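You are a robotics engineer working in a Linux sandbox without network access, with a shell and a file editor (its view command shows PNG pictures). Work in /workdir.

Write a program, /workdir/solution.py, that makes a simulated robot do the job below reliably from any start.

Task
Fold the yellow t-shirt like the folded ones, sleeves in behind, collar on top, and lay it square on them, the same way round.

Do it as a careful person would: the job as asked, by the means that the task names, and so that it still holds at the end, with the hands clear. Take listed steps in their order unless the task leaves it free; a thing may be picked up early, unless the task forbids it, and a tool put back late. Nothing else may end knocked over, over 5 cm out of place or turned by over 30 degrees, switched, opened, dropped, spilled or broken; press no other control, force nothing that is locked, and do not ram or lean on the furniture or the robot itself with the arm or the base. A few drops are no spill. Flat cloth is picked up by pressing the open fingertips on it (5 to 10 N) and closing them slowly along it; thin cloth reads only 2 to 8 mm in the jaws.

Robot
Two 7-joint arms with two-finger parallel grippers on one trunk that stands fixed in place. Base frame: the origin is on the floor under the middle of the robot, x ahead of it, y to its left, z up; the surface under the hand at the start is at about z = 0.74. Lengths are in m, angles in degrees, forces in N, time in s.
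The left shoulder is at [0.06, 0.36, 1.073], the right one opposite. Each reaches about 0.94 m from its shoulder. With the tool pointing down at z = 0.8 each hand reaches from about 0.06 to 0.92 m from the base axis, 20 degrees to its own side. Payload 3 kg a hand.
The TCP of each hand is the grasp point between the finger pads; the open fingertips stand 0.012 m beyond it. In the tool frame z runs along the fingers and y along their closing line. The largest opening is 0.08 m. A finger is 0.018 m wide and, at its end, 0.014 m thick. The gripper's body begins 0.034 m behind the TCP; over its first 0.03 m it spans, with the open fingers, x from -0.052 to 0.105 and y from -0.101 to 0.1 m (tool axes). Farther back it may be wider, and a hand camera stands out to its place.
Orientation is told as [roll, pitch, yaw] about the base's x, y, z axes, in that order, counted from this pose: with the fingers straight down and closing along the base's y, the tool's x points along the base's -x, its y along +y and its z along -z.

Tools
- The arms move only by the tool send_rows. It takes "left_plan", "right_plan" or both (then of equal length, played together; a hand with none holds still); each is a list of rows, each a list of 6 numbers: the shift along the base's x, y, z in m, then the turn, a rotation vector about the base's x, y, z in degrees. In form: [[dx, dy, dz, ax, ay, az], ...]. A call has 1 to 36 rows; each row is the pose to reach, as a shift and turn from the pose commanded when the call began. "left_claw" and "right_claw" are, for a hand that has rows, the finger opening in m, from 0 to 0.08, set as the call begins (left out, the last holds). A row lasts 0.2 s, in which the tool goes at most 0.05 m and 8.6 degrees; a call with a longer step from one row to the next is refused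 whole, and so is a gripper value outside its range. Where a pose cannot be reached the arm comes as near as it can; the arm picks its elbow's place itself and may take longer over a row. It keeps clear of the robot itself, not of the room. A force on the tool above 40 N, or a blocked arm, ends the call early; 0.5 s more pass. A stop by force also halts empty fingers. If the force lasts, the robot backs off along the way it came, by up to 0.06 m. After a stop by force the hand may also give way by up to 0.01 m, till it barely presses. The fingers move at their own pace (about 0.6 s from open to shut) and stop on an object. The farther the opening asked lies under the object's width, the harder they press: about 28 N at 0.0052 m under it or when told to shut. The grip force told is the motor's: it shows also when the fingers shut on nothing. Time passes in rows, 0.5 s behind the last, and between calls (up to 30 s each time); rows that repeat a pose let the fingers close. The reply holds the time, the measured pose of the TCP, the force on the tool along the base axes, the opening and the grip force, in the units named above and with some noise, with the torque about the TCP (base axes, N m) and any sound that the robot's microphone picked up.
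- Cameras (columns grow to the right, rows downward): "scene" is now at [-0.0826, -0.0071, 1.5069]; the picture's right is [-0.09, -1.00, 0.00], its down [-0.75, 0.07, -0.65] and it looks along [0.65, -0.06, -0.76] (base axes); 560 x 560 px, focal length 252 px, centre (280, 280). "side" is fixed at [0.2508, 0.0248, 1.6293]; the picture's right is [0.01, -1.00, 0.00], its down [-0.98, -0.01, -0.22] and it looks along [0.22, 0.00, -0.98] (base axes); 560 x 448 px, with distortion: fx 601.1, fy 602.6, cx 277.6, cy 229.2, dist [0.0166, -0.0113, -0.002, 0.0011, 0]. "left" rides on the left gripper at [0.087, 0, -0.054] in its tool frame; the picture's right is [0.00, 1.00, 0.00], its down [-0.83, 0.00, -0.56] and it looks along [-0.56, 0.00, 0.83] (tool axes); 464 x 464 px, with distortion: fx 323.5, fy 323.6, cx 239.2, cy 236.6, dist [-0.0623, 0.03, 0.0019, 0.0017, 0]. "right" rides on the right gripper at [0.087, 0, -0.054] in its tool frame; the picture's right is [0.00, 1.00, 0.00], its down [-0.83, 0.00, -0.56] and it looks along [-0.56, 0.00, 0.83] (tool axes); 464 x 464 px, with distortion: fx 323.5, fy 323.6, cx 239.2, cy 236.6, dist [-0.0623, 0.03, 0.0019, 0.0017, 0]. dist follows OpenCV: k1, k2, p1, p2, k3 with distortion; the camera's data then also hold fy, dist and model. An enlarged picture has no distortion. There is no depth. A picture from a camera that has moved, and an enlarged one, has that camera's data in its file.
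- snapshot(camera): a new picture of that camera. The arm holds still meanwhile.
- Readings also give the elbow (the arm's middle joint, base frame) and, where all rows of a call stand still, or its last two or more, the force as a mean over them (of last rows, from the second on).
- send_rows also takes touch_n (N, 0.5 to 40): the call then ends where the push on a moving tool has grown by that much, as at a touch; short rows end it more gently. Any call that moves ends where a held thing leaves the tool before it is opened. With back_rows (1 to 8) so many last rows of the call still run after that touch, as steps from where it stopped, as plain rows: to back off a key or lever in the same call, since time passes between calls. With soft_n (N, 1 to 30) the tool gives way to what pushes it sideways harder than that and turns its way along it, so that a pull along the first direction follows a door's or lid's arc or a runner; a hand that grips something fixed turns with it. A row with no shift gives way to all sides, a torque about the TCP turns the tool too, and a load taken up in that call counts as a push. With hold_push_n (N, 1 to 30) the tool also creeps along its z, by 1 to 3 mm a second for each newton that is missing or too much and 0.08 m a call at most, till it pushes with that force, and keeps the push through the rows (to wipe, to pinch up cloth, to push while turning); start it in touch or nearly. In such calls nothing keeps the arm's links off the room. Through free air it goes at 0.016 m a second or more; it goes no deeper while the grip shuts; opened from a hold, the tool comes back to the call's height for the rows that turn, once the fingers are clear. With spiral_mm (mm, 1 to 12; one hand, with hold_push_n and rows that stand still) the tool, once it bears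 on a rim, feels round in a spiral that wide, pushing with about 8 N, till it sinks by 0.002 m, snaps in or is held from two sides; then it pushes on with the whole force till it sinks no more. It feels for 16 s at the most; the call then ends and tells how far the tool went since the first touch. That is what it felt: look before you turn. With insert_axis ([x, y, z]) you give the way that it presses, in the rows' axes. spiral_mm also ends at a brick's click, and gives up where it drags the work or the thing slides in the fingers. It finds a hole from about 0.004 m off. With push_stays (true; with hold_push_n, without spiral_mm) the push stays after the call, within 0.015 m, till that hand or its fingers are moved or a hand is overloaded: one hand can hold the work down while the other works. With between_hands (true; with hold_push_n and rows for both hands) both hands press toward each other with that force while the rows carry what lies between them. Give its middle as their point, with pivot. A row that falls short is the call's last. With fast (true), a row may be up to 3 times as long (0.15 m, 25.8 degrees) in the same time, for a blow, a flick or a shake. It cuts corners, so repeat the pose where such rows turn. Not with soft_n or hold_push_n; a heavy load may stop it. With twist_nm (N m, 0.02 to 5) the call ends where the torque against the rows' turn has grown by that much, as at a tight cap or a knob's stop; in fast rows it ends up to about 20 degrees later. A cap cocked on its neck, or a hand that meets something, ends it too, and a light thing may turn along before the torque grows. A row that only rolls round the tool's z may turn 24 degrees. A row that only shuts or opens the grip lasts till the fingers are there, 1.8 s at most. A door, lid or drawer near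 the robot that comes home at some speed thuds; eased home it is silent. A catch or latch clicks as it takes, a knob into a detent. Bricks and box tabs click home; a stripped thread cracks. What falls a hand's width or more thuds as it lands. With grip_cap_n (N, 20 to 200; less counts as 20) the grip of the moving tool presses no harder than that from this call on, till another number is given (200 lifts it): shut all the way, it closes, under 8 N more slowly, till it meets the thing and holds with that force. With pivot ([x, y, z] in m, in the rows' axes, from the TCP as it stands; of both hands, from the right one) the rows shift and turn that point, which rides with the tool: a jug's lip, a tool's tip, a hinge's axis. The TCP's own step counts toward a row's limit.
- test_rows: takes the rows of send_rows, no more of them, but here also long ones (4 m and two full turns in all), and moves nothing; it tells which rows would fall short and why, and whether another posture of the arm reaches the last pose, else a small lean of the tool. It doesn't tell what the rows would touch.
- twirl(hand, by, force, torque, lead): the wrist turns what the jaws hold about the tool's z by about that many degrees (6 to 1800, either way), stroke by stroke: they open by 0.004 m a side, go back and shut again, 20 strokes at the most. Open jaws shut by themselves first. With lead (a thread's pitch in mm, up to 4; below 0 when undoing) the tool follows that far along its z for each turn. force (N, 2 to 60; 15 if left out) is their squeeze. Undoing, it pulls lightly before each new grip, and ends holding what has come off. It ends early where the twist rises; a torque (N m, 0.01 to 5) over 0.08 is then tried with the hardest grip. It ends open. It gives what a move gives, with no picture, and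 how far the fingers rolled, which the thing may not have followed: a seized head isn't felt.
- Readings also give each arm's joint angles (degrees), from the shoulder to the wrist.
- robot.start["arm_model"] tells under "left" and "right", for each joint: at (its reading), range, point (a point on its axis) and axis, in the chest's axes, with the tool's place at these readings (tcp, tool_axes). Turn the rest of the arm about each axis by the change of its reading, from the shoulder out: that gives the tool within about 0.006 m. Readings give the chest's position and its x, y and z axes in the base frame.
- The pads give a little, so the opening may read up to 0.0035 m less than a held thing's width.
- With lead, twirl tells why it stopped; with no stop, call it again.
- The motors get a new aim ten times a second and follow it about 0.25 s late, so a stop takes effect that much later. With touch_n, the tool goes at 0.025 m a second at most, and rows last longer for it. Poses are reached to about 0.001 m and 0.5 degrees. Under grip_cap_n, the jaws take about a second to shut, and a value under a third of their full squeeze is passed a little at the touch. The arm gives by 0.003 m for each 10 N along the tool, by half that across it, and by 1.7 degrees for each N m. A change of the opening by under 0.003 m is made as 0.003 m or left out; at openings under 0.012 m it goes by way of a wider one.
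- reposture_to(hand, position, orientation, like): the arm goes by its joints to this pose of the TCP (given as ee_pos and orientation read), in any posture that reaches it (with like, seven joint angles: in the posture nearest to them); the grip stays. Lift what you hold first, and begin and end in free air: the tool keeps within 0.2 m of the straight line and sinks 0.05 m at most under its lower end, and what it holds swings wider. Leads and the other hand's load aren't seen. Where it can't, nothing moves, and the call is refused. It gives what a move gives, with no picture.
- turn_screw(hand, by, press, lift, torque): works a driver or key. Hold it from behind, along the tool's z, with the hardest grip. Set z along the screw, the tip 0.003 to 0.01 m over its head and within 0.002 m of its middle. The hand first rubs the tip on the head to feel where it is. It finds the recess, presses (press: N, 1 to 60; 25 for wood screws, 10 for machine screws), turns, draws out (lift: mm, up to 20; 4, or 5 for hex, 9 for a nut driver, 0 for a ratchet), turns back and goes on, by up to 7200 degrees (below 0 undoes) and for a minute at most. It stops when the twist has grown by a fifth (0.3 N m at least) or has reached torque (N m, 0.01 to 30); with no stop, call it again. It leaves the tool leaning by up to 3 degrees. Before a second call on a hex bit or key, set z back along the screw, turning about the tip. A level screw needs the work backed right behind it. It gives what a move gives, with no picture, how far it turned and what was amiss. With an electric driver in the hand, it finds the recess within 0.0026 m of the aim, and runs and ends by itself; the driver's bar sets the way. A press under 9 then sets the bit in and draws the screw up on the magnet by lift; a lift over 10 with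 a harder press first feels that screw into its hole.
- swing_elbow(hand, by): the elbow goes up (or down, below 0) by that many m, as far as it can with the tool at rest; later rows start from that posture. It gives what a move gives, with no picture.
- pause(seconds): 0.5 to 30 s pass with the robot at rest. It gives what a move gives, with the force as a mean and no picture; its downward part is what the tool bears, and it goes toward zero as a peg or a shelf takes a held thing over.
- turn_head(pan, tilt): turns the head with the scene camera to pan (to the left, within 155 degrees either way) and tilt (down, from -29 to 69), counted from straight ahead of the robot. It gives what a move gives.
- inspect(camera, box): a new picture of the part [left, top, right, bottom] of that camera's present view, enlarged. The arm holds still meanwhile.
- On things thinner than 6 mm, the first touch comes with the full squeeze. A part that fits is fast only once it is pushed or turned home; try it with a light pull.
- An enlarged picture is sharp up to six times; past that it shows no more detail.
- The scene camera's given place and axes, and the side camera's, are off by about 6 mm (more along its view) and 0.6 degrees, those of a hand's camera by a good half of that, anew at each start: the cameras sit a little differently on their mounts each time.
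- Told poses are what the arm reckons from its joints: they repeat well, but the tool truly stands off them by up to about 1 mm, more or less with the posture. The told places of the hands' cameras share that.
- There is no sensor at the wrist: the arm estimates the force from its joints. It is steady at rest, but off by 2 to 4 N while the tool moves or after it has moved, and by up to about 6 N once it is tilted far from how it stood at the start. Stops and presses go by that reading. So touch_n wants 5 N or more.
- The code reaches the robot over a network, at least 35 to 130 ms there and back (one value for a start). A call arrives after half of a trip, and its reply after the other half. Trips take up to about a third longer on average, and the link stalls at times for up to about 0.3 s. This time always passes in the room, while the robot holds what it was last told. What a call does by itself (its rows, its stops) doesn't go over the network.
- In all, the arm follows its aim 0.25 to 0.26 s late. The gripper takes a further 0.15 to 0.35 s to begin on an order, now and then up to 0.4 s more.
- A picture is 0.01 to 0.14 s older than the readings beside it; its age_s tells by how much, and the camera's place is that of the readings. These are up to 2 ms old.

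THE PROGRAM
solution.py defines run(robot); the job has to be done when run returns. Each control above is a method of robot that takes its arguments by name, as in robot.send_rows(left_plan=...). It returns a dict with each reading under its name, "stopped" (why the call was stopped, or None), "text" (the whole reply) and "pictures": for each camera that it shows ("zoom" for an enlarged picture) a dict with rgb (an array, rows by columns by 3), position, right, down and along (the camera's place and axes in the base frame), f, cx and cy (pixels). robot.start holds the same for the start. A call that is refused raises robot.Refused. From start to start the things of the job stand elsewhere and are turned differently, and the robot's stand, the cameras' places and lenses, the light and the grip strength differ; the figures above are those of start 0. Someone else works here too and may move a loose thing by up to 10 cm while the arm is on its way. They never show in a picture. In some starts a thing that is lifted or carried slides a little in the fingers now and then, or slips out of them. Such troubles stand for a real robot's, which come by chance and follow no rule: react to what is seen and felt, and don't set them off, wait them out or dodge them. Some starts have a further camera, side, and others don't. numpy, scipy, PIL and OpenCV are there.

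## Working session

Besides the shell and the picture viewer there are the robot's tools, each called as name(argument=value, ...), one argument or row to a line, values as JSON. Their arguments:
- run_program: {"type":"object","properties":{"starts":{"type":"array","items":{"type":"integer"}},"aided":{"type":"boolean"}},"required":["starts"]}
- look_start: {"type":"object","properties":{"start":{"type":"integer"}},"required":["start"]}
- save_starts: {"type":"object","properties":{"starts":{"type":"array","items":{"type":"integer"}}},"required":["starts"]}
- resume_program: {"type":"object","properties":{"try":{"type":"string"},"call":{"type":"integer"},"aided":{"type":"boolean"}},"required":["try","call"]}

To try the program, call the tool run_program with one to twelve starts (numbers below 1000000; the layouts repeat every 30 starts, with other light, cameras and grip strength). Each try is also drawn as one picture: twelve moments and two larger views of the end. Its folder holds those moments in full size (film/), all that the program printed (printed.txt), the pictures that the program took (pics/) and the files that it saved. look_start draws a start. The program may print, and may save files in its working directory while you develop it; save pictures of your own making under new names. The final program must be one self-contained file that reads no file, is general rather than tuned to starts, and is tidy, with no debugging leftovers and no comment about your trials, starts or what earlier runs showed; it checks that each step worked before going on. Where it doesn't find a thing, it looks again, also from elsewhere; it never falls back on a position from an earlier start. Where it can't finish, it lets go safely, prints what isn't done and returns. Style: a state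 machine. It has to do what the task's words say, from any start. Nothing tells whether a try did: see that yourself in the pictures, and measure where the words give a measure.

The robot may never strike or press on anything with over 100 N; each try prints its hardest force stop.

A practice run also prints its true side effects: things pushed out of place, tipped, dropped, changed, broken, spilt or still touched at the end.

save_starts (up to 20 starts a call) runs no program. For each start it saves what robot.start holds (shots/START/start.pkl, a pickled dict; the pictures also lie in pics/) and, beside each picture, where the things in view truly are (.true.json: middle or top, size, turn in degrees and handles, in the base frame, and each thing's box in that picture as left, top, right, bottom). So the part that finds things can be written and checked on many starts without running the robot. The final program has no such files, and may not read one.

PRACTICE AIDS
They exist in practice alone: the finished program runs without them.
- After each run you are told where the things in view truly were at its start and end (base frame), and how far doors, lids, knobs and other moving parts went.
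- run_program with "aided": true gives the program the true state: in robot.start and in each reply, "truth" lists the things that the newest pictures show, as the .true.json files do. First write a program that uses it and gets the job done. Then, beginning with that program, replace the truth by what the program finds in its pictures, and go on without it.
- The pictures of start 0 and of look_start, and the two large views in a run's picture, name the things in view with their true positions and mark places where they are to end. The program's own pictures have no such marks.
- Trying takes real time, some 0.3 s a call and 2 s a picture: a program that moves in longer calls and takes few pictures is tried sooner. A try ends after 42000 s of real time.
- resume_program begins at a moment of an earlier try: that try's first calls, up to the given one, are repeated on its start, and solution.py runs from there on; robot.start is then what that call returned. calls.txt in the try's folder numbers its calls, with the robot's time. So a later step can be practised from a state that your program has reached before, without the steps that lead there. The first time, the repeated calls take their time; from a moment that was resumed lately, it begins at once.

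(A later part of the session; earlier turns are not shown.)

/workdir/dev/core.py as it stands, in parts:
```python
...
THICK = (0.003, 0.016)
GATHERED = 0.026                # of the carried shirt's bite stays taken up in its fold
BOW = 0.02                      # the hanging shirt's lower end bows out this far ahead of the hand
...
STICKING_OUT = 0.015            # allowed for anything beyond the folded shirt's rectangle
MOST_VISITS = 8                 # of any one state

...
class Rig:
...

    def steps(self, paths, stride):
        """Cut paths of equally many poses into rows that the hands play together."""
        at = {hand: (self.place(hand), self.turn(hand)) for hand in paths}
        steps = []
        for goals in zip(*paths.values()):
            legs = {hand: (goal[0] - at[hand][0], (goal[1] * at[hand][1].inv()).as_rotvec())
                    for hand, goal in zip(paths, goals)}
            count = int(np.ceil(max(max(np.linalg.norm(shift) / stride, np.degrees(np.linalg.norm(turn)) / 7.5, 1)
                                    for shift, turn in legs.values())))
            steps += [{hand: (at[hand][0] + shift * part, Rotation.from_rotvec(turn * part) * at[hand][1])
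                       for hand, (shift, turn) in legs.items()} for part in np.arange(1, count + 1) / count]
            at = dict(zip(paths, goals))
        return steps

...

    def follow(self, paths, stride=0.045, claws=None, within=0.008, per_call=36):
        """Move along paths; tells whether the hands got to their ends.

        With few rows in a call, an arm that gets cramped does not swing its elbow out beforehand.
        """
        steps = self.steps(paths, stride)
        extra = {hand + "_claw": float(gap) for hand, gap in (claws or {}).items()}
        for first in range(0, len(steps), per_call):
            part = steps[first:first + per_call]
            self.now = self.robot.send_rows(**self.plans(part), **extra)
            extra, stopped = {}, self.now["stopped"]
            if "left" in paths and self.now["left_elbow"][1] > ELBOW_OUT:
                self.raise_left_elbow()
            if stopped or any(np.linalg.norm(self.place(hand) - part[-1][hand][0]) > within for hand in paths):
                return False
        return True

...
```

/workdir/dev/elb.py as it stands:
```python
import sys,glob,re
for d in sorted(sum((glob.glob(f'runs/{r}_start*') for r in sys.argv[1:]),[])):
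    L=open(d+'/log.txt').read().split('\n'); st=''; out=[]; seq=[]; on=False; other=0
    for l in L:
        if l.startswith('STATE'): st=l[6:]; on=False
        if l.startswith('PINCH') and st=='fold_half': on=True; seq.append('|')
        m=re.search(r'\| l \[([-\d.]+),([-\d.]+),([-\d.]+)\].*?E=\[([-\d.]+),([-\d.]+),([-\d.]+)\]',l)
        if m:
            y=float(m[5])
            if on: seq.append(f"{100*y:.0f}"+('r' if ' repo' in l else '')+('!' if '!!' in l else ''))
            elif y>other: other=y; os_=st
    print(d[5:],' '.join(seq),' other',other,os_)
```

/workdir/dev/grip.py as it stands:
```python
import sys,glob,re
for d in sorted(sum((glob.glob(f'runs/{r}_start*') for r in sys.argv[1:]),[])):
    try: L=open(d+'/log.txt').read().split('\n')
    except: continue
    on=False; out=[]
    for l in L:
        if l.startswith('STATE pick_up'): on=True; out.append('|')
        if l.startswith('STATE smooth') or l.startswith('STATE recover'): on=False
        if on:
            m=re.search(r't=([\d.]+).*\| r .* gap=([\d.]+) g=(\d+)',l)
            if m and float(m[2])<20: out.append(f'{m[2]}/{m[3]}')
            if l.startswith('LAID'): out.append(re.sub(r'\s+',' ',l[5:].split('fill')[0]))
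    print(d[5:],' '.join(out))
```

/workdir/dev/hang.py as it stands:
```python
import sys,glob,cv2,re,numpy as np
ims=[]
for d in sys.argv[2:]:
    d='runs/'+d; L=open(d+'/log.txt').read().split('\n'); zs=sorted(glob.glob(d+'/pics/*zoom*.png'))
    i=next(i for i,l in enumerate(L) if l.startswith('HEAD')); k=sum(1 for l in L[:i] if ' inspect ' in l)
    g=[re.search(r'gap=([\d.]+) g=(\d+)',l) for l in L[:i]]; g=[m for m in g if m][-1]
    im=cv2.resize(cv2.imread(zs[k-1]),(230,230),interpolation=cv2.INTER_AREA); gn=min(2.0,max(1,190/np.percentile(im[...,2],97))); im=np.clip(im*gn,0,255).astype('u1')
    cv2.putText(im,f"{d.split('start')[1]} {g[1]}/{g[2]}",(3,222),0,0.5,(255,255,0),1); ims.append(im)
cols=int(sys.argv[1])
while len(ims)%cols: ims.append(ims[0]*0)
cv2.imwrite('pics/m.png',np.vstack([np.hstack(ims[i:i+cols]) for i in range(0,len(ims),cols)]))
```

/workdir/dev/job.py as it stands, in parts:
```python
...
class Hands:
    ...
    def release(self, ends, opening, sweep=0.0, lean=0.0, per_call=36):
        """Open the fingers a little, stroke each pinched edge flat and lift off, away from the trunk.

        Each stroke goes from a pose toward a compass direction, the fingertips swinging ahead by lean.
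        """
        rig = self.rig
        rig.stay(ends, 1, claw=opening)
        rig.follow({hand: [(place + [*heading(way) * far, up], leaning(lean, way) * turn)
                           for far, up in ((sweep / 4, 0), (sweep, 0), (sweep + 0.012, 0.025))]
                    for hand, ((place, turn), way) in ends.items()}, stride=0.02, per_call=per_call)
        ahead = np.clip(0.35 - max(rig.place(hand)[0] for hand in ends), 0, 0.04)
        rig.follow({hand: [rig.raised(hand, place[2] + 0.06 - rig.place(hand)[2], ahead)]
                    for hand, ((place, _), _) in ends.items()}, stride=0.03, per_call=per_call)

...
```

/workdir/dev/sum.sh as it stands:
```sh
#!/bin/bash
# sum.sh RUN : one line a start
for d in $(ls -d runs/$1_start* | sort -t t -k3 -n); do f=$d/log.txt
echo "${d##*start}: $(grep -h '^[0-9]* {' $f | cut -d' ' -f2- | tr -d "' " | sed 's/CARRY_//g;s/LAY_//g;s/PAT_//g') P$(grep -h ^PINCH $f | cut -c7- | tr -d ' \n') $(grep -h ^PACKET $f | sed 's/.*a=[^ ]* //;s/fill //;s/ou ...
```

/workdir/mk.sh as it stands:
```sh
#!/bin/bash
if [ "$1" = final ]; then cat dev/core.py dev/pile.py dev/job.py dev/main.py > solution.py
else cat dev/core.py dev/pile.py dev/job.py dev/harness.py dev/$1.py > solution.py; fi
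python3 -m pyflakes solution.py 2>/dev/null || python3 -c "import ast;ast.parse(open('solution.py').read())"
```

run_program(
  starts=[182,183,188,191,193,194,197,199,200,206,207,209],
)

```text
start 182: the program ran to its end; ended at 210 s after 145 calls; force stops 0; side effects: none; picture: runs/041_start182/film.png
truly, at the start (base frame, m): yellow t-shirt middle [0.563, -0.078, 0.742], its own corners (two of the hem, then the upper outer ends) [[0.335, -0.248, 0.742], [0.329, 0.084, 0.742], [0.674, 0.176, 0.743], [0.682, -0.328, 0.743]], the middle of its top edge [0.766, -0.074, 0.742], 100% lying open; folded white t-shirt middle [0.464, -0.439, 0.771], turned -81.0 degrees; folded red t-shirt middle [0.475, -0.427, 0.75], turned -83.0 degrees
truly, at the end (base frame, m): yellow t-shirt middle [0.443, -0.441, 0.793], its own corners (two of the hem, then the upper outer ends) [[0.532, -0.399, 0.794], [0.529, -0.439, 0.794], [0.477, -0.383, 0.805], [0.402, -0.395, 0.791]], the middle of its top edge [0.551, -0.411, 0.797], 27% lying open; folded white t-shirt middle [0.464, -0.439, 0.771], turned -81.0 degrees; folded red t-shirt middle [0.475, -0.427, 0.75], turned -83.0 degrees
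The shirt lies folded on the pile.

start 183: the program ran to its end; ended at 228 s after 144 calls; force stops 0; side effects: none; picture: runs/041_start183/film.png
truly, at the start (base frame, m): yellow t-shirt middle [0.562, -0.081, 0.742], its own corners (two of the hem, then the upper outer ends) [[0.357, -0.28, 0.742], [0.309, 0.05, 0.742], [0.639, 0.186, 0.743], [0.713, -0.314, 0.743]], the middle of its top edge [0.763, -0.051, 0.742], 100% lying open
truly, at the end (base frame, m): yellow t-shirt middle [0.545, -0.558, 0.794], its own corners (two of the hem, then the upper outer ends) [[0.637, -0.578, 0.788], [0.624, -0.599, 0.792], [0.595, -0.523, 0.81], [0.551, -0.479, 0.79]], the middle of its top edge [0.642, -0.597, 0.783], 27% lying open; folded white t-shirt middle [0.558, -0.566, 0.771], turned -108.0 degrees; folded red t-shirt middle [0.568, -0.564, 0.75], turned -110.0 degrees
The shirt lies folded on the pile.

start 188: the program ran to its end; ended at 229 s after 152 calls; force stops 0; side effects: none; picture: runs/041_start188/film.png
truly, at the start (base frame, m): yellow t-shirt middle [0.536, -0.117, 0.742], its own corners (two of the hem, then the upper outer ends) [[0.329, -0.313, 0.742], [0.284, 0.017, 0.742], [0.616, 0.149, 0.743], [0.684, -0.352, 0.743]], the middle of its top edge [0.737, -0.09, 0.742], 100% lying open; folded white t-shirt middle [0.462, -0.554, 0.771], turned -104.0 degrees; folded red t-shirt middle [0.472, -0.555, 0.75], turned -106.0 degrees
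truly, at the end (base frame, m): yellow t-shirt middle [0.445, -0.544, 0.794], its own corners (two of the hem, then the upper outer ends) [[0.551, -0.533, 0.787], [0.517, -0.604, 0.796], [0.478, -0.524, 0.806], [0.446, -0.465, 0.783]], the middle of its top edge [0.548, -0.572, 0.785], 28% lying open; folded white t-shirt middle [0.462, -0.554, 0.771], turned -104.0 degrees; folded red t-shirt middle [0.472, -0.555, 0.75], turned -106.0 degrees
The shirt lies folded on the pile.

start 191: the program ran to its end; ended at 234 s after 144 calls; force stops 0; side effects: none; picture: runs/041_start191/film.png
truly, at the start (base frame, m): yellow t-shirt middle [0.549, -0.114, 0.742], its own corners (two of the hem, then the upper outer ends) [[0.311, -0.27, 0.742], [0.325, 0.062, 0.742], [0.675, 0.133, 0.743], [0.653, -0.371, 0.743]], the middle of its top edge [0.752, -0.123, 0.742], 100% lying open; folded white t-shirt middle [0.487, -0.548, 0.771], turned -103.0 degrees; folded red t-shirt middle [0.497, -0.549, 0.75], turned -106.0 degrees
truly, at the end (base frame, m): yellow t-shirt middle [0.477, -0.538, 0.794], its own corners (two of the hem, then the upper outer ends) [[0.572, -0.546, 0.796], [0.555, -0.573, 0.793], [0.514, -0.501, 0.805], [0.479, -0.463, 0.789]], the middle of its top edge [0.581, -0.561, 0.788], 26% lying open; folded white t-shirt middle [0.487, -0.548, 0.771], turned -104.0 degrees; folded red t-shirt middle [0.497, -0.549, 0.75], turned -106.0 degrees
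The shirt lies folded on the pile.

start 193: the program ran to its end; ended at 240 s after 153 calls; force stops 0; side effects: none; picture: runs/041_start193/film.png
truly, at the start (base frame, m): yellow t-shirt middle [0.561, -0.004, 0.742], its own corners (two of the hem, then the upper outer ends) [[0.336, -0.179, 0.742], [0.324, 0.154, 0.742], [0.667, 0.253, 0.743], [0.685, -0.251, 0.743]], the middle of its top edge [0.764, 0.004, 0.742], 100% lying open; folded white t-shirt middle [0.448, -0.564, 0.771], turned -67.0 degrees; folded red t-shirt middle [0.455, -0.557, 0.75], turned -69.0 degrees
truly, at the end (base frame, m): yellow t-shirt middle [0.43, -0.561, 0.794], its own corners (two of the hem, then the upper outer ends) [[0.503, -0.505, 0.794], [0.526, -0.554, 0.784], [0.443, -0.502, 0.81], [0.373, -0.501, 0.791]], the middle of its top edge [0.526, -0.511, 0.791], 26% lying open; folded white t-shirt middle [0.448, -0.564, 0.771], turned -67.0 degrees; folded red t-shirt middle [0.455, -0.557, 0.75], turned -69.0 degrees
The shirt lies folded on the pile.

start 194: the program ran to its end; ended at 250 s after 161 calls; force stops 0; side effects: none; picture: runs/041_start194/film.png
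truly, at the start (base frame, m): yellow t-shirt middle [0.489, -0.097, 0.742], its own corners (two of the hem, then the upper outer ends) [[0.25, -0.252, 0.742], [0.266, 0.08, 0.742], [0.616, 0.149, 0.743], [0.592, -0.355, 0.743]], the middle of its top edge [0.692, -0.107, 0.742], 100% lying open; folded white t-shirt middle [0.441, -0.578, 0.771], turned -105.0 degrees; folded red t-shirt middle [0.451, -0.577, 0.75], turned -108.0 degrees
truly, at the end (base frame, m): yellow t-shirt middle [0.419, -0.577, 0.795], its own corners (two of the hem, then the upper outer ends) [[0.498, -0.578, 0.791], [0.481, -0.623, 0.803], [0.401, -0.618, 0.79], [0.453, -0.512, 0.787]], the middle of its top edge [0.528, -0.619, 0.792], 26% lying open; folded white t-shirt middle [0.441, -0.578, 0.771], turned -105.0 degrees; folded red t-shirt middle [0.451, -0.577, 0.75], turned -108.0 degrees
The shirt lies folded on the pile.

start 197: the program ran to its end; ended at 248 s after 152 calls; force stops 0; side effects: none; picture: runs/041_start197/film.png
truly, at the start (base frame, m): yellow t-shirt middle [0.532, -0.066, 0.742], its own corners (two of the hem, then the upper outer ends) [[0.311, -0.246, 0.742], [0.291, 0.087, 0.742], [0.63, 0.193, 0.742], [0.662, -0.31, 0.743]], the middle of its top edge [0.735, -0.053, 0.742], 100% lying open; folded white t-shirt middle [0.554, -0.437, 0.771], turned -97.0 degrees; folded red t-shirt middle [0.564, -0.44, 0.75], turned -99.0 degrees
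truly, at the end (base frame, m): yellow t-shirt middle [0.537, -0.427, 0.793], its own corners (two of the hem, then the upper outer ends) [[0.625, -0.433, 0.795], [0.625, -0.475, 0.791], [0.577, -0.39, 0.806], [0.529, -0.345, 0.79]], the middle of its top edge [0.646, -0.438, 0.785], 27% lying open; folded white t-shirt middle [0.554, -0.437, 0.771], turned -97.0 degrees; folded red t-shirt middle [0.564, -0.44, 0.75], turned -99.0 degrees
The shirt lies folded on the pile.

start 199: the program ran to its end; ended at 231 s after 151 calls; force stops 0; side effects: none; picture: runs/041_start199/film.png
truly, at the start (base frame, m): yellow t-shirt middle [0.568, -0.042, 0.742], its own corners (two of the hem, then the upper outer ends) [[0.345, -0.219, 0.742], [0.329, 0.114, 0.742], [0.671, 0.216, 0.743], [0.695, -0.288, 0.743]], the middle of its top edge [0.771, -0.032, 0.742], 100% lying open; folded white t-shirt middle [0.471, -0.521, 0.771], turned -78.0 degrees; folded red t-shirt middle [0.482, -0.509, 0.75], turned -81.0 degrees
truly, at the end (base frame, m): yellow t-shirt middle [0.456, -0.52, 0.794], its own corners (two of the hem, then the upper outer ends) [[0.548, -0.504, 0.794], [0.546, -0.522, 0.789], [0.476, -0.459, 0.805], [0.416, -0.455, 0.791]], the middle of its top edge [0.559, -0.495, 0.783], 26% lying open; folded white t-shirt middle [0.471, -0.521, 0.771], turned -78.0 degrees; folded red t-shirt middle [0.482, -0.509, 0.75], turned -81.0 degrees
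The shirt lies folded on the pile.

start 200: the program ran to its end; ended at 228 s after 148 calls; force stops 0; side effects: none; picture: runs/041_start200/film.png
truly, at the start (base frame, m): yellow t-shirt middle [0.492, -0.006, 0.742], its own corners (two of the hem, then the upper outer ends) [[0.269, -0.185, 0.742], [0.252, 0.148, 0.742], [0.594, 0.251, 0.743], [0.62, -0.253, 0.743]], the middle of its top edge [0.695, 0.004, 0.742], 100% lying open; folded white t-shirt middle [0.529, -0.578, 0.771], turned -116.0 degrees; folded red t-shirt middle [0.537, -0.574, 0.75], turned -119.0 degrees
truly, at the end (base frame, m): yellow t-shirt middle [0.518, -0.566, 0.794], its own corners (two of the hem, then the upper outer ends) [[0.602, -0.562, 0.793], [0.586, -0.622, 0.794], [0.563, -0.544, 0.805], [0.539, -0.489, 0.783]], the middle of its top edge [0.622, -0.607, 0.783], 27% lying open; folded white t-shirt middle [0.529, -0.578, 0.771], turned -116.0 degrees; folded red t-shirt middle [0.537, -0.574, 0.75], turned -119.0 degrees
The shirt lies folded on the pile.

start 206: the program ran to its end; ended at 231 s after 144 calls; force stops 0; side effects: none; picture: runs/041_start206/film.png
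truly, at the start (base frame, m): yellow t-shirt middle [0.556, -0.01, 0.742], its own corners (two of the hem, then the upper outer ends) [[0.388, -0.24, 0.742], [0.284, 0.076, 0.742], [0.584, 0.264, 0.741], [0.743, -0.214, 0.742]], the middle of its top edge [0.749, 0.053, 0.742], 100% lying open; folded white t-shirt middle [0.545, -0.472, 0.771], turned -117.0 degrees; folded red t-shirt middle [0.554, -0.468, 0.75], turned -119.0 degrees
truly, at the end (base frame, m): yellow t-shirt middle [0.532, -0.462, 0.794], its own corners (two of the hem, then the upper outer ends) [[0.628, -0.486, 0.789], [0.596, -0.526, 0.794], [0.592, -0.453, 0.809], [0.541, -0.391, 0.791]], the middle of its top edge [0.626, -0.503, 0.783], 27% lying open; folded white t-shirt middle [0.545, -0.472, 0.771], turned -117.0 degrees; folded red t-shirt middle [0.554, -0.468, 0.75], turned -119.0 degrees
The shirt lies folded on the pile.

start 207: the program ran to its end; ended at 220 s after 145 calls; force stops 0; side effects: none; picture: runs/041_start207/film.png
truly, at the start (base frame, m): yellow t-shirt middle [0.574, -0.011, 0.742], its own corners (two of the hem, then the upper outer ends) [[0.366, -0.206, 0.742], [0.323, 0.125, 0.742], [0.656, 0.254, 0.743], [0.72, -0.247, 0.743]], the middle of its top edge [0.775, 0.015, 0.742], 100% lying open; folded white t-shirt middle [0.577, -0.48, 0.771], turned -79.0 degrees; folded red t-shirt middle [0.588, -0.468, 0.75], turned -82.0 degrees
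truly, at the end (base frame, m): yellow t-shirt middle [0.56, -0.478, 0.794], its own corners (two of the hem, then the upper outer ends) [[0.646, -0.441, 0.79], [0.651, -0.485, 0.794], [0.585, -0.427, 0.811], [0.534, -0.391, 0.786]], the middle of its top edge [0.659, -0.482, 0.784], 26% lying open; folded white t-shirt middle [0.577, -0.48, 0.771], turned -80.0 degrees; folded red t-shirt middle [0.588, -0.468, 0.75], turned -82.0 degrees
The shirt lies folded on the pile.

start 209: the program ran to its end; ended at 245 s after 152 calls; force stops 0; side effects: none; picture: runs/041_start209/film.png
truly, at the start (base frame, m): yellow t-shirt middle [0.54, -0.05, 0.742], its own corners (two of the hem, then the upper outer ends) [[0.361, -0.272, 0.742], [0.272, 0.049, 0.742], [0.584, 0.224, 0.743], [0.718, -0.263, 0.743]], the middle of its top edge [0.735, 0.004, 0.742], 100% lying open; folded white t-shirt middle [0.553, -0.597, 0.771], turned -64.0 degrees; folded red t-shirt middle [0.56, -0.592, 0.75], turned -67.0 degrees
truly, at the end (base frame, m): yellow t-shirt middle [0.539, -0.598, 0.796], its own corners (two of the hem, then the upper outer ends) [[0.617, -0.517, 0.802], [0.62, -0.576, 0.796], [0.585, -0.646, 0.789], [0.504, -0.557, 0.796]], the middle of its top edge [0.624, -0.539, 0.803], 25% lying open; folded white t-shirt middle [0.554, -0.597, 0.771], turned -64.0 degrees; folded red t-shirt middle [0.56, -0.592, 0.75], turned -67.0 degrees
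The shirt lies folded on the pile.
```

```bash
cd /workdir; dev/sum.sh 041; python3 dev/elb.py 041; grep -h ' swin' runs/041_start182/log.txt | cut -c1-150 | head -5; python3 dev/shots.py 041 6 300 PACKET:0,LAID:0,LAID:-1
```

```text
182: P[3.0,3.0][3.0,3.0][3.5,3.0][6.9] 226x189 0.97 None => d=[-007 0. ] a=3.2 218x179 0.95 out 002 off 015 None => d=[-009 003] a=4.3 217x185 0.96 out 001 off 019 None => d=[-0.01 002] a=4.1 221x186 0.96 out 001 off 018 None 1short 
183: P[4.4,3.2][2.5,2.9][2.9,2.7][8.4] 217x183 0.98 None => d=[-002 002] a=-0.6 204x183 0.98 out 004 off 013 None => d=[-002 001] a=-1.1 207x192 0.97 out 002 off 013 None => d=[-004 001] a=-0.5 217x192 0.95 out 002 off 008 None 
188: P[3.1,3.1][3.1,3.1][2.7,2.4][7.5] 218x195 0.98 None => d=[-005 -002] a=-3.2 211x182 0.94 out 002 off 016 None => d=[-007 002] a=-1.8 209x187 0.95 out 001 off 016 None => d=[-006 005] a=-3.1 211x196 0.96 out 002 off 019 None => d=[-008 006] a=-3.3 215x197 0.95 out 001 off 020 None 
191: P[3.7,3.5][2.3,3.2][2.8,2.8][6.9] 216x185 0.98 None => d=[0. 0.] a=0.0 208x178 0.96 out 002 off 008 None => d=[0. 005] a=1.7 211x187 0.96 out 003 off 011 None => d=[-001 005] a=1.0 215x187 0.96 out 002 off 010 None 1short 
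193: P[3.6,3.4][2.5,3.6][2.8,2.2][8.1] 218x188 0.98 None => d=[-006 008] a=1.0 206x175 0.98 out 001 off 016 None => d=[-006 005] a=1.0 206x178 0.97 out 003 off 016 None => d=[-005 007] a=1.5 208x186 0.96 out 004 off 015 None => d=[-005 007] a=1.6 215x186 0.96 out 002 off 012 None 
194: P[3.7,3.4][2.4,3.1][3.1,2.7][8.2] 224x190 0.97 None => d=[-007 -004] a=-0.2 218x169 0.96 out 002 off 011 None => d=[-007 -001] a=0.5 219x173 0.96 out 001 off 009 None => d=[-005 -006] a=-1.7 222x175 0.96 out 003 off 014 None => d=[-006 -006] a=-1.9 222x175 0.96 out 003 off 013 None => d=[-005 -007] a=-1.9 229x179 0.96 out 001 off 013 None 2short Traceback (most recent call last):;
197: P[3.4,2.6][3.4,3.2][3.2,2.2][7.2] 220x181 0.97 None => d=[-006 001] a=-3.1 213x176 0.95 out 002 off 015 None => d=[-005 003] a=-2.4 212x177 0.96 out 002 off 014 None => d=[-004 007] a=-0.9 218x185 0.96 out 003 off 010 None => d=[-004 005] a=-0.3 223x185 0.96 out 002 off 008 None 
199: P[3.6,3.2][3.6,2.4][2.4,2.4][8.4] 215x174 0.98 None => d=[001 005] a=5.2 204x178 0.94 out 004 off 019 None => d=[-001 005] a=5.1 203x177 0.96 out 003 off 019 None => d=[-001 002] a=2.9 205x182 0.97 out 002 off 015 None => d=[-002 003] a=2.6 217x180 0.96 out 001 off 010 None 
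200: P[3.5,3.1][3.5,3.5][3.5,2.3][6.2] 228x183 0.96 None => d=[-002 -001] a=0.1 218x174 0.95 out 002 off 006 None => d=[-001 005] a=2.4 220x185 0.96 out 003 off 011 None => d=[-0. 004] a=3.0 227x187 0.96 out 007 off 012 None 
206: P[3.3,3.6][2.7,3.0][2.4,2.7][6.9] 221x190 0.98 None => d=[-002 -001] a=-1.8 212x179 0.96 out 004 off 010 None => d=[-004 -001] a=-1.5 210x190 0.95 out 002 off 012 None => d=[-004 -001] a=-2.1 214x190 0.95 out 003 off 012 None 
207: P[4.7,2.7][2.0,2.7][2.7,2.7][9.0] 219x189 0.97 None => d=[-005 -004] a=-3.4 200x182 0.97 out 003 off 021 None => d=[-005 0. ] a=-2.1 203x192 0.97 out 004 off 017 None => d=[-004 001] a=-2.5 210x193 0.96 out 004 off 014 None 
209: P[4.1,4.8][3.7,3.4][3.1,2.4][9.2] 215x193 0.97 None => d=[-0. -002] a=-2.2 203x168 0.96 out 004 off 013 None => d=[-001 003] a=0.1 199x176 0.96 out 007 off 012 None => d=[-002 006] a=-0.8 200x185 0.95 out 007 off 013 None => d=[-001 005] a=-1.8 211x187 0.94 out 006 off 012 None 
041_start182 | 24 25 26 27 28 29 29 29 29 29 28 25 21 17 17 21 26 29 29 28 28 29 29 31 33 35 36 27 34 36r  other 0.36 find_shirt
041_start183 | 26 27 28 29 29 29 30 29 29 28 27 25 21 16 16 21 24 27 27 26 26 26 27 29 30 32 33 25 34 36r  other 0.36 find_shirt
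041_start188 | 23 24 25 25 26 27 27 27 27 27 25 23 20 15 15 19 22 25 25 24 24 25 26 27 29 31 32 32 28 34 36r  other 0.36 find_shirt
041_start191 | 23 24 25 26 28 28 29 29 29 28 27 25 21 18 18 22 26 29 29 28 28 29 29 31 32 33 34 31 34 35r  other 0.36 find_shirt
041_start193 | 28 29 30 30 31 32 32 31 31 31 30 28 25 22 22 25 28 32 32 31 30 31 33 34 36 37 38 34 30 34 36r  other 0.37 fold_side
041_start194 | 24 25 26 27 28 29 29 29 29 29 28 26 19 13 13 16 16 14 15 16 16 16 17 17 18 22  other 0.36 find_shirt
041_start197 | 25 26 27 28 29 29 30 30 30 29 28 26 20 16 15 20 26 30 29 29 28 29 30 32 34 37 38 29 29 29 34 36r  other 0.36 find_shirt
041_start199 | 27 28 29 30 31 31 32 31 31 30 29 27 23 18 18 23 28 32 32 31 30 32 32 34 36 38 30 31 31 34 36r  other 0.36 find_shirt
041_start200 | 27 28 29 29 30 31 31 31 31 30 29 27 25 21 21 24 26 29 29 29 28 29 31 33 35 36 36 38 32 32 34 36r  other 0.36 find_shirt
041_start206 | 30 30 31 31 31 31 31 30 30 29 28 26 23 21 21 21 25 28 27 26 25 27 28 29 31 34 36 29 32 35r  other 0.35 find_shirt
041_start207 | 29 30 31 31 32 32 32 32 31 31 30 27 23 19 19 23 29 33 32 32 31 32 33 35 36 38 29 29 29 34 35r  other 0.35 find_shirt
041_start209 | 28 29 29 30 30 30 30 30 29 28 27 25 22 19 19 20 23 27 26 25 25 25 26 28 30 33 34 27 34 35r  other 0.36 find_shirt
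#21 swin t=29.8 w=328 by=0.08 | l [0.715,-0.101,0.826] [0,0,65] Fz=-0.3 gap=20.0 g=0 E=[0.32,0.17,1.09] 
#37 swin t=57.2 w=657 by=0.08 | l [0.349,-0.07,0.825] [0,0,-2] Fz=-0.3 gap=19.8 g=0 E=[0.19,0.22,1.34] 
#79 swin t=107.3 w=1393 by=0.08 | l [0.487,-0.0,0.882] [-5,-12,-87] Fz=0.2 gap=24.4 g=0 E=[0.21,0.27,1.35] 
```

View /workdir/pics/m.png

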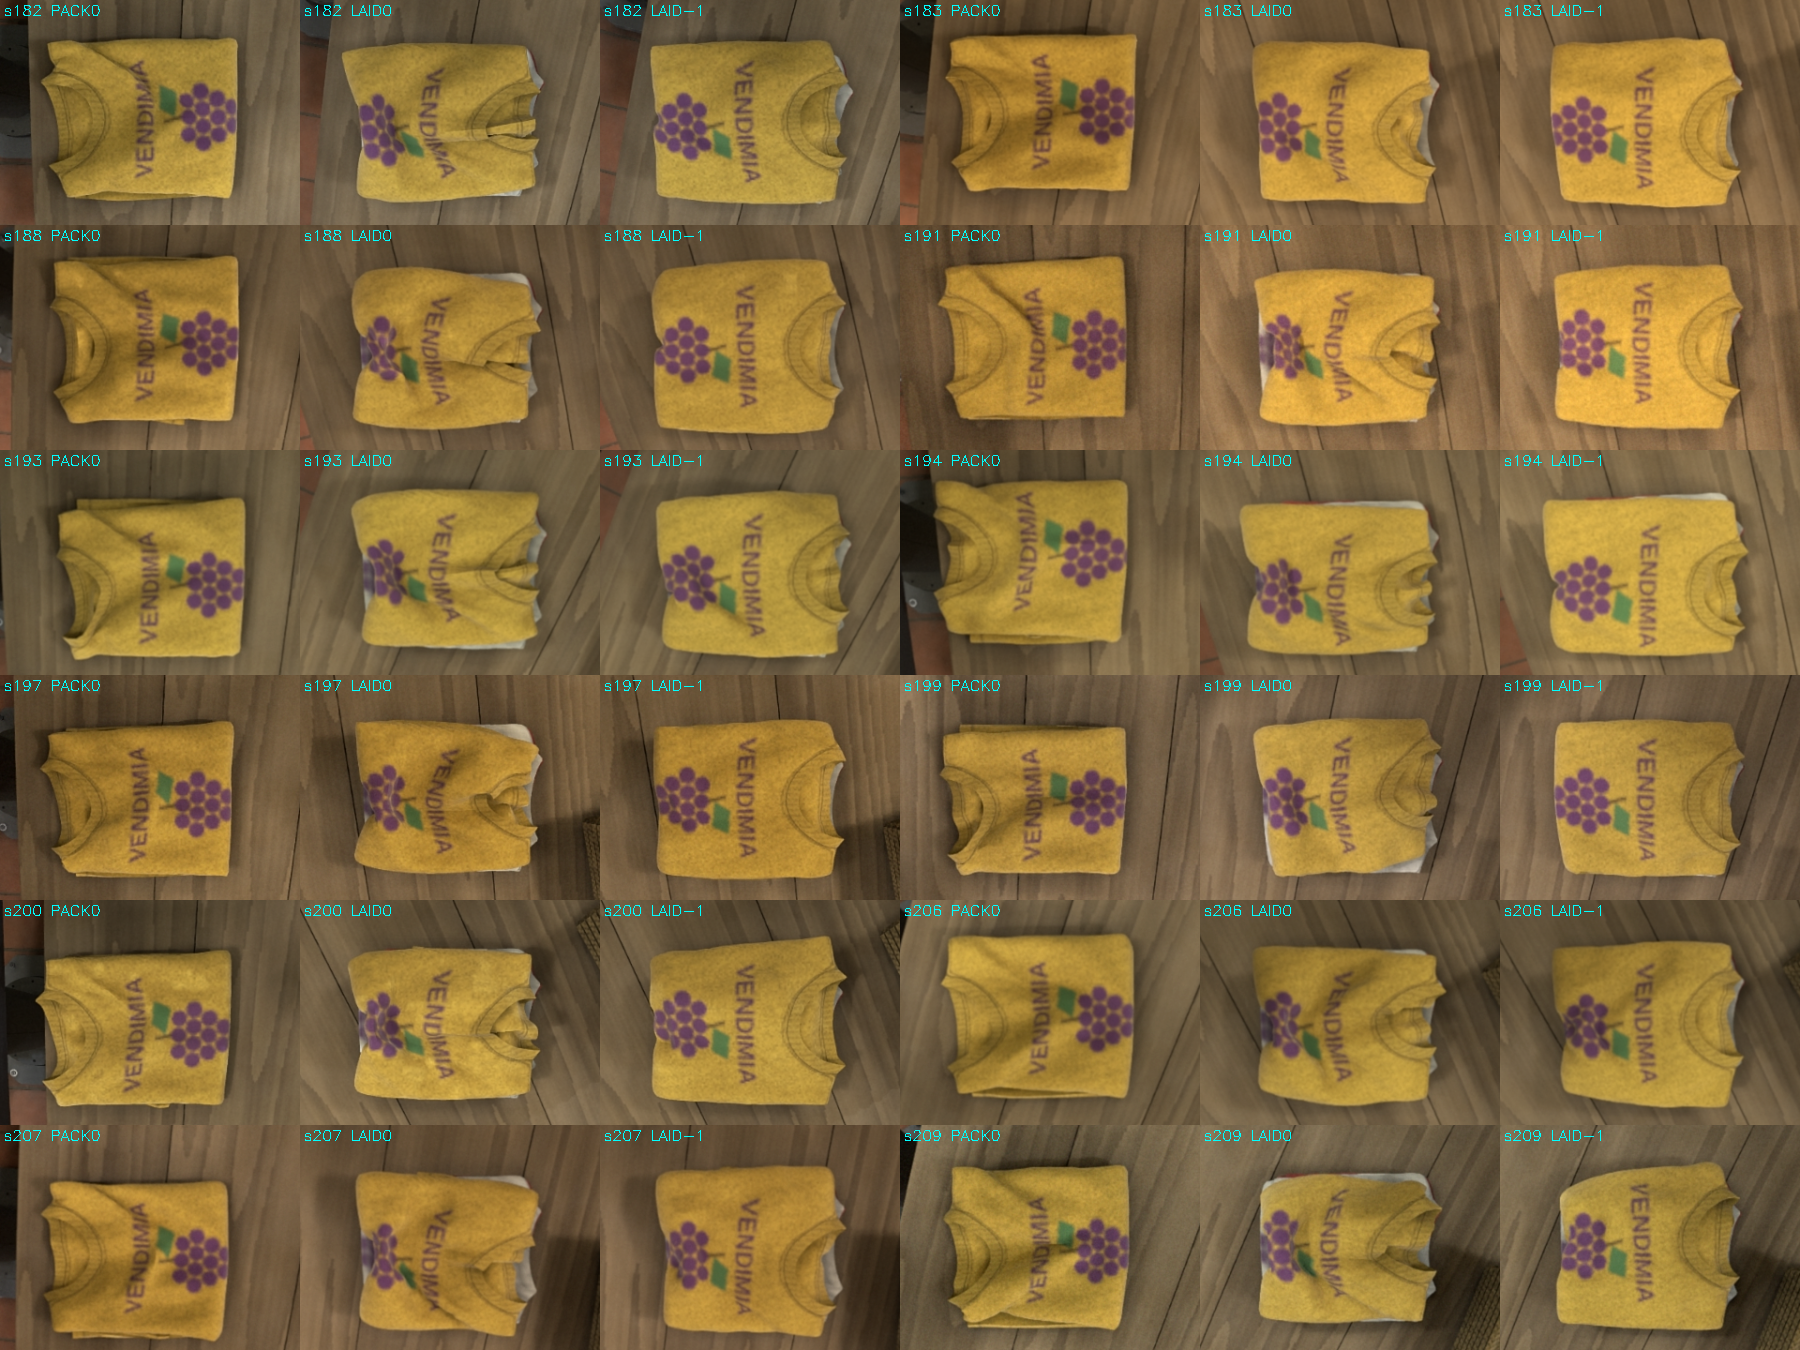

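```bash
cd /workdir && grep -B9 -A22 Traceback runs/041_start194/log.txt | cut -c1-210; grep -h -B1 SHORT runs/041_start182/log.txt runs/041_start191/log.txt | cut -c1-220; grep -h HEAD runs/041_start*/log.txt | sort | uniq -c
```

```text
#72 send t=111.8 w=1717 | l [0.261,-0.002,0.782] [-5,-12,-92] Fz=1.0 gap=23.8 g=0 E=[0.17,0.15,1.3] | r [0.252,-0.179,0.781] [5,-12,86] Fz=0.7 gap=23.8 g=0 E=[0.09,-0.23,1.37] 
#73 send t=112.6 w=1734 | l [0.247,-0.0,0.783] [-5,-12,-92] Fz=0.4 gap=23.8 g=0 E=[0.17,0.16,1.3] | r [0.24,-0.178,0.782] [5,-12,86] Fz=0.5 gap=23.8 g=0 E=[0.09,-0.24,1.37] 
#74 send t=113.4 w=1752 | l [0.234,-0.001,0.781] [-5,-12,-92] Fz=0.1 gap=23.8 g=0 E=[0.17,0.16,1.31] | r [0.225,-0.178,0.782] [5,-12,86] Fz=1.0 gap=23.8 g=0 E=[0.09,-0.24,1.38] 
#75 send t=114.3 w=1771 | l [0.228,-0.0,0.795] [-5,-12,-92] Fz=-1.1 gap=23.8 g=0 E=[0.15,0.16,1.32] | r [0.219,-0.177,0.794] [5,-12,86] Fz=0.0 gap=23.8 g=0 E=[0.09,-0.27,1.39] 
#76 send t=115.8 w=1778 | l [0.221,0.0,0.807] [-5,-12,-92] Fz=-0.4 gap=23.8 g=0 E=[0.14,0.17,1.33] | r [0.213,-0.177,0.807] [5,-12,86] Fz=-0.3 gap=23.8 g=0 E=[0.13,-0.32,1.39] 
#77 send t=117.0 w=1780 | l [0.241,0.001,0.825] [-5,-12,-92] Fz=0.2 gap=23.8 g=0 E=[0.14,0.17,1.33] | r [0.233,-0.177,0.824] [5,-12,86] Fz=-0.8 gap=23.8 g=0 E=[0.25,-0.41,1.34] 
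#78 send t=117.8 w=1782 | l [0.261,0.001,0.842] [-5,-12,-92] Fz=0.2 gap=23.8 g=0 E=[0.15,0.18,1.33] | r [0.253,-0.177,0.842] [6,-12,86] Fz=0.2 gap=23.8 g=0 E=[0.26,-0.43,1.33] 
#79 send t=119.0 w=1785 | l [0.33,0.001,0.852] [-4,-12,-92] Fz=0.3 gap=23.8 g=0 E=[0.22,0.22,1.32] | r [0.333,-0.176,0.855] [6,-12,86] Fz=0.4 gap=23.8 g=0 E=[0.27,-0.42,1.32] 
#80 REFUSED send_rows row 1 steps farther than a row can; nothing moved
Traceback (most recent call last):
  File "solution.py", line 1191, in g
    try: return f(j)
                ~^^^
  File "solution.py", line 1022, in fold_half
    self.hands.turn_over(pinches, hinge, {hand: pinch.arc(hinge, 0.014, 0.028, spread=12, tilt=15)
    ~~~~~~~~~~~~~~~~~~~~^^^^^^^^^^^^^^^^^^^^^^^^^^^^^^^^^^^^^^^^^^^^^^^^^^^^^^^^^^^^^^^^^^^^^^^^^^
  File "solution.py", line 689, in turn_over
    self.withdraw()
    ~~~~~~~~~~~~~^^
  File "solution.py", line 785, in withdraw
    rig.follow({hand: [rig.raised(hand, 0.04, ahead)] for hand in HANDS}, within=0.025, per_call=2)
    ~~~~~~~~~~^^^^^^^^^^^^^^^^^^^^^^^^^^^^^^^^^^^^^^^^^^^^^^^^^^^^^^^^^^^^^^^^^^^^^^^^^^^^^^^^^^^^^
  File "solution.py", line 1162, in g
    r=f(*a,**k)
  File "solution.py", line 358, in follow
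    self.now = self.robot.send_rows(**self.plans(part), **extra)
               ~~~~~~~~~~~~~~~~~~~~^^^^^^^^^^^^^^^^^^^^^^^^^^^^^
  File "solution.py", line 1139, in call
    try: L=f(**k)
           ~^^^^^
#19 send t=27.1 w=317 | l [0.714,-0.101,0.772] [0,0,64] Fz=0.2 gap=20.0 g=0 E=[0.32,0.17,1.03] | r [0.352,-0.076,0.778] [0,0,4] Fz=0.1 gap=20.0 g=0 E=[0.21,-0.27,1.35] 
SHORT {'right': [0.001, -0.005, 0.013], 'left': [0.009, -0.005, 0.019]}
--
#19 send t=35.0 w=526 | l [0.677,-0.151,0.766] [0,0,60] Fz=-1.0 gap=20.5 g=0 E=[0.31,0.15,1.03] | r [0.339,-0.089,0.766] [0,0,0] Fz=-0.2 gap=19.6 g=0 E=[0.22,-0.27,1.34] 
SHORT {'right': [0.0, -0.012, 0.025], 'left': [0.024, -0.015, 0.025]}
     12 HEAD (array([0., 0.]), 0.0)
```

```bash
cd /workdir && python3 dev/hang.py 6 $(cd runs; ls -d 041_start*); python3 dev/grip.py 041 | cut -c1-90
```

```text
041_start182 | 6.9/17 6.7/16 6.0/15 6.0/14 d=[-0.007 0. ] a=3.2 0.218x0.179 
041_start183 | 8.4/17 8.2/16 7.6/14 7.6/14 d=[-0.002 0.002] a=-0.6 0.204x0.183 
041_start188 | 7.5/31 7.5/31 6.8/29 6.8/29 d=[-0.005 -0.002] a=-3.2 0.211x0.182 
041_start191 | 6.9/30 6.9/29 6.2/27 6.2/27 d=[0. 0.] a=0.0 0.208x0.178 
041_start193 | 8.1/12 7.8/11 6.7/8 6.7/8 d=[-0.006 0.008] a=1.0 0.206x0.175 
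041_start194 | 8.2/13 7.8/12 7.1/10 7.1/11 d=[-0.007 -0.004] a=-0.2 0.218x0.169 
041_start197 | 7.2/31 7.0/30 6.6/28 6.6/28 d=[-0.006 0.001] a=-3.1 0.213x0.176 
041_start199 | 8.4/36 8.0/34 7.6/33 7.6/34 d=[0.001 0.005] a=5.2 0.204x0.178 
041_start200 | 6.2/15 6.2/14 5.1/26 5.1/26 d=[-0.002 -0.001] a=0.1 0.218x0.174 
041_start206 | 6.9/18 6.6/18 6.0/15 6.0/15 d=[-0.002 -0.001] a=-1.8 0.212x0.179 
041_start207 | 9.0/24 8.6/22 7.8/19 7.8/19 d=[-0.005 -0.004] a=-3.4 0.200x0.182 
041_start209 | 9.2/25 8.8/24 7.1/19 7.1/19 d=[-0. -0.002] a=-2.2 0.203x0.168 
```

View /workdir/pics/m.png

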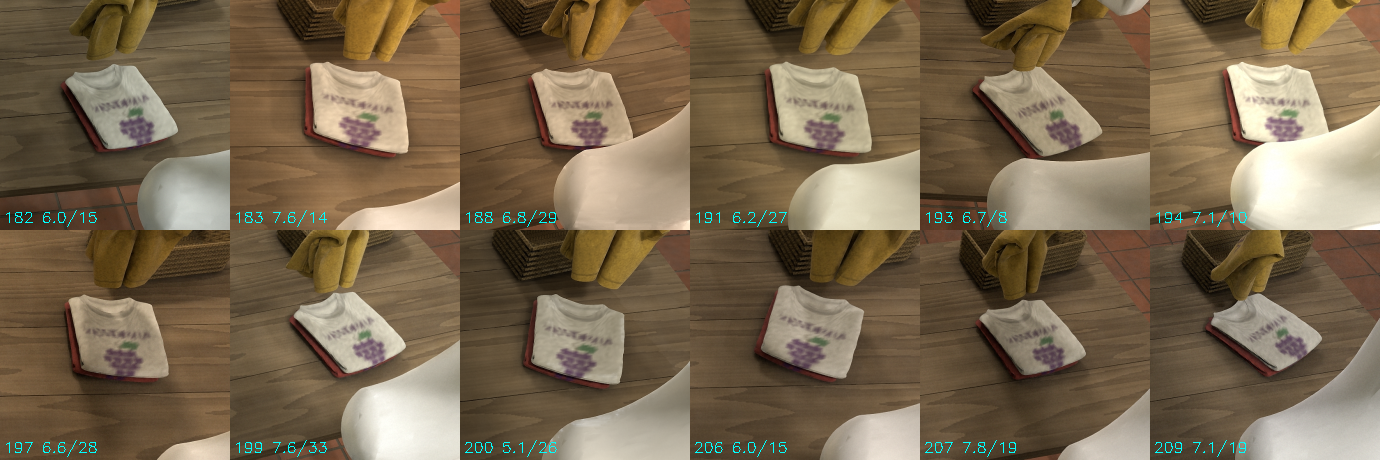

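```bash
cd /workdir && python3 - <<'E'
c=open('dev/core.py').read(); j=open('dev/job.py').read()
def sub(s,a,b):
    assert s.count(a)==1,(s.count(a),a); return s.replace(a,b)
c=sub(c,"GATHERED = 0.026 ","GATHERED = 0.022 ")
c=sub(c,"def steps(self, paths, stride):","def steps(self, paths, stride, swing):")
c=sub(c,'''            count = int(np.ceil(max(max(np.linalg.norm(shift) / stride, np.degrees(np.linalg.norm(turn)) / 7.5, 1)
''','''            count = int(np.ceil(max(max(np.linalg.norm(shift) / stride, np.degrees(np.linalg.norm(turn)) / swing, 1)
''')
c=sub(c,'''        steps = self.steps(paths, stride)
''','''        steps = self.steps(paths, stride, 7.5)
''')
c=sub(c,'''            part = steps[first:first + per_call]
''','''            goals = {hand: [step[hand] for step in steps[first:first + per_call]] for hand in paths}
            part = self.steps(goals, 0.048, 8.2)
''')
c=sub(c,"within=0.008, per_call=36):","within=0.008, per_call=MOST_ROWS):")
c=sub(c,"MOST_VISITS = 8 ","MOST_ROWS = 33                  # of a path in one call\nMOST_VISITS = 8 ")
j=j.replace("per_call=36","per_call=MOST_ROWS")
j=sub(j,"in ends.items()}, stride=0.02, per_call=per_call)","in ends.items()}, stride=0.02, within=0.025, per_call=per_call)")
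j=sub(j,"in ends.items()}, stride=0.03, per_call=per_call)","in ends.items()}, stride=0.03, within=0.025, per_call=per_call)")
open('dev/core.py','w').write(c); open('dev/job.py','w').write(j)
E
./mk.sh e11; python3 dev/mock.py 2>&1 | tail -1; ./mk.sh final; awk 'length>120 {print NR": "length}' solution.py; sed -n '/^class Hands/,/^class Job/p' solution.py | sed -n '58,125p'
```

```text
The shirt lies folded on the pile.

    def turn_over(self, pinches, hinge, arcs, opening=0.02, sweep=0.05, lean=0.0, per_call=MOST_ROWS):
        """Carry the pinches along their arcs, let go and stroke the cloth's ends flat.

        If the cloth slips out of a hand on the way up it is laid back, else the other hand takes it over.
        """
        rig = self.rig
        first = {hand: rig.raised(hand, 0.004) for hand in arcs}
        if not rig.follow(arcs, within=0.025, per_call=per_call):
            hand = max(arcs, key=rig.holds)
            passed = int(np.argmin([np.linalg.norm(place - rig.place(hand)) for place, _ in arcs[hand]]))
            if passed < len(arcs[hand]) / 2:
                rig.follow({hand: arc[:passed][::-1] + [first[hand]] for hand, arc in arcs.items()}, within=0.025)
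                self.release({hand: (first[hand], pinch.outward) for hand, pinch in pinches.items()}, 0.02, 0.035)
                raise Trouble("the cloth was not carried over")
            if not rig.follow({hand: arc[passed:] for hand, arc in arcs.items()}, within=0.025, per_call=per_call):
                raise Trouble("the cloth was not carried over")
        self.release({hand: (arcs[hand][-1], 2 * hinge.angle + 180 - pinch.outward)
                      for hand, pinch in pinches.items()}, opening, sweep, lean, per_call)
        self.withdraw()

    def release(self, ends, opening, sweep=0.0, lean=0.0, per_call=MOST_ROWS):
        """Open the fingers a little, stroke each pinched edge flat and lift off, away from the trunk.

        Each stroke goes from a pose toward a compass direction, the fingertips swinging ahead by lean.
        """
        rig = self.rig
        rig.stay(ends, 1, claw=opening)
        rig.follow({hand: [(place + [*heading(way) * far, up], leaning(lean, way) * turn)
                           for far, up in ((sweep / 4, 0), (sweep, 0), (sweep + 0.012, 0.025))]
                    for hand, ((place, turn), way) in ends.items()}, stride=0.02, within=0.025, per_call=per_call)
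        ahead = np.clip(0.35 - max(rig.place(hand)[0] for hand in ends), 0, 0.04)
        rig.follow({hand: [rig.raised(hand, place[2] + 0.06 - rig.place(hand)[2], ahead)]
                    for hand, ((place, _), _) in ends.items()}, stride=0.03, within=0.025, per_call=per_call)

    def pull(self, pinches, distance):
        """Slide the cloth over the table by its pinched edge."""
        paths = {hand: [pose(pinch.pose(0)[0][:2] + heading(pinch.outward) * distance * part,
                             TABLE + TIP + 0.014, pinch.yaw) for part in (0.2, 1)] for hand, pinch in pinches.items()}
        if not self.rig.follow(paths, stride=0.02, within=0.025):
            raise Trouble("the shirt was not pulled nearer")
        self.release({hand: (paths[hand][-1], pinch.outward) for hand, pinch in pinches.items()}, 0.02, 0.035)
        self.withdraw()

    def carry(self, frame, length):
        """Take the hanging shirt over the collar end of its place; tells whether it got there."""
        rig = self.rig
        start, over = rig.place("right"), frame.world((length / 2 - BOW, 0))
        first, last = rig.now["right_orientation"][2], wrap(frame.angle - 90)
        path = [pose(start[:2] + (over - start[:2]) * part, start[2], first + (last - first) * part)
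                for part in (0.25, 0.5, 0.75, 1, 1)]
        return rig.follow({"right": path}, stride=0.03) and rig.holds("right")

    def lay(self, frame, length, z):
        """Draw the hanging shirt back over its place, so that it lies down from the collar on, and let go."""
        rig, yaw = self.rig, frame.angle - 90
        first, high = length / 2 - BOW, length - CARRY_BITE + 0.015
        last, low = CARRY_BITE - GATHERED - length / 2, 0.03
        curve = [(first + (last + 0.024 - first) * np.sin(angle), low + (high - low) * np.cos(angle))
                 for angle in np.linspace(0, np.pi / 2, 7)]
        path = [roomy_pose(frame.world((u, 0)), z + TIP + height, yaw) for u, height in curve + [(last, low)]]
        if not rig.follow({"right": path}, stride=0.02):
            raise Trouble("the folded shirt was not laid down")
        self.release({"right": (path[-1], frame.angle + 180)}, 0.024)

    def spread(self, packet, z):
        """Smooth lengthwise creases out of a folded shirt by opening the fingers on it."""
        rig, yaw = self.rig, packet.frame.angle
```

```bash
cd /workdir && grep -h '!!' runs/0[12]*/log.txt runs/03[01]*/log.txt runs/041*/log.txt 2>/dev/null | sed 's/.*!! //; s/row [0-9]*/row/; s/[0-9.]\+/N/g' | cut -c1-110 | sort | uniq -c | sort -rn | head; grep -l -i -E 'slip|left the|leaves' runs/*/log.txt | head -20; ls -d runs/*_start* | wc -l
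```

```text
      8 stopped in row (left hand): the arm was blocked (forearm on something outside); the commanded pose is now the 
      4 stopped in row (right hand): the force on the tool passed its limit at N N (the readings are from after the st
      4 stopped in row (left hand): the arm was blocked; the commanded pose is now the measured one
      2 stopped in row (left hand): the arm was blocked (arm near the other arm); the commanded pose is now the measur
      1 stopped in row (right hand): the held thing left the tool; the commanded pose is now the measured one
runs/023_start132/log.txt
183
```

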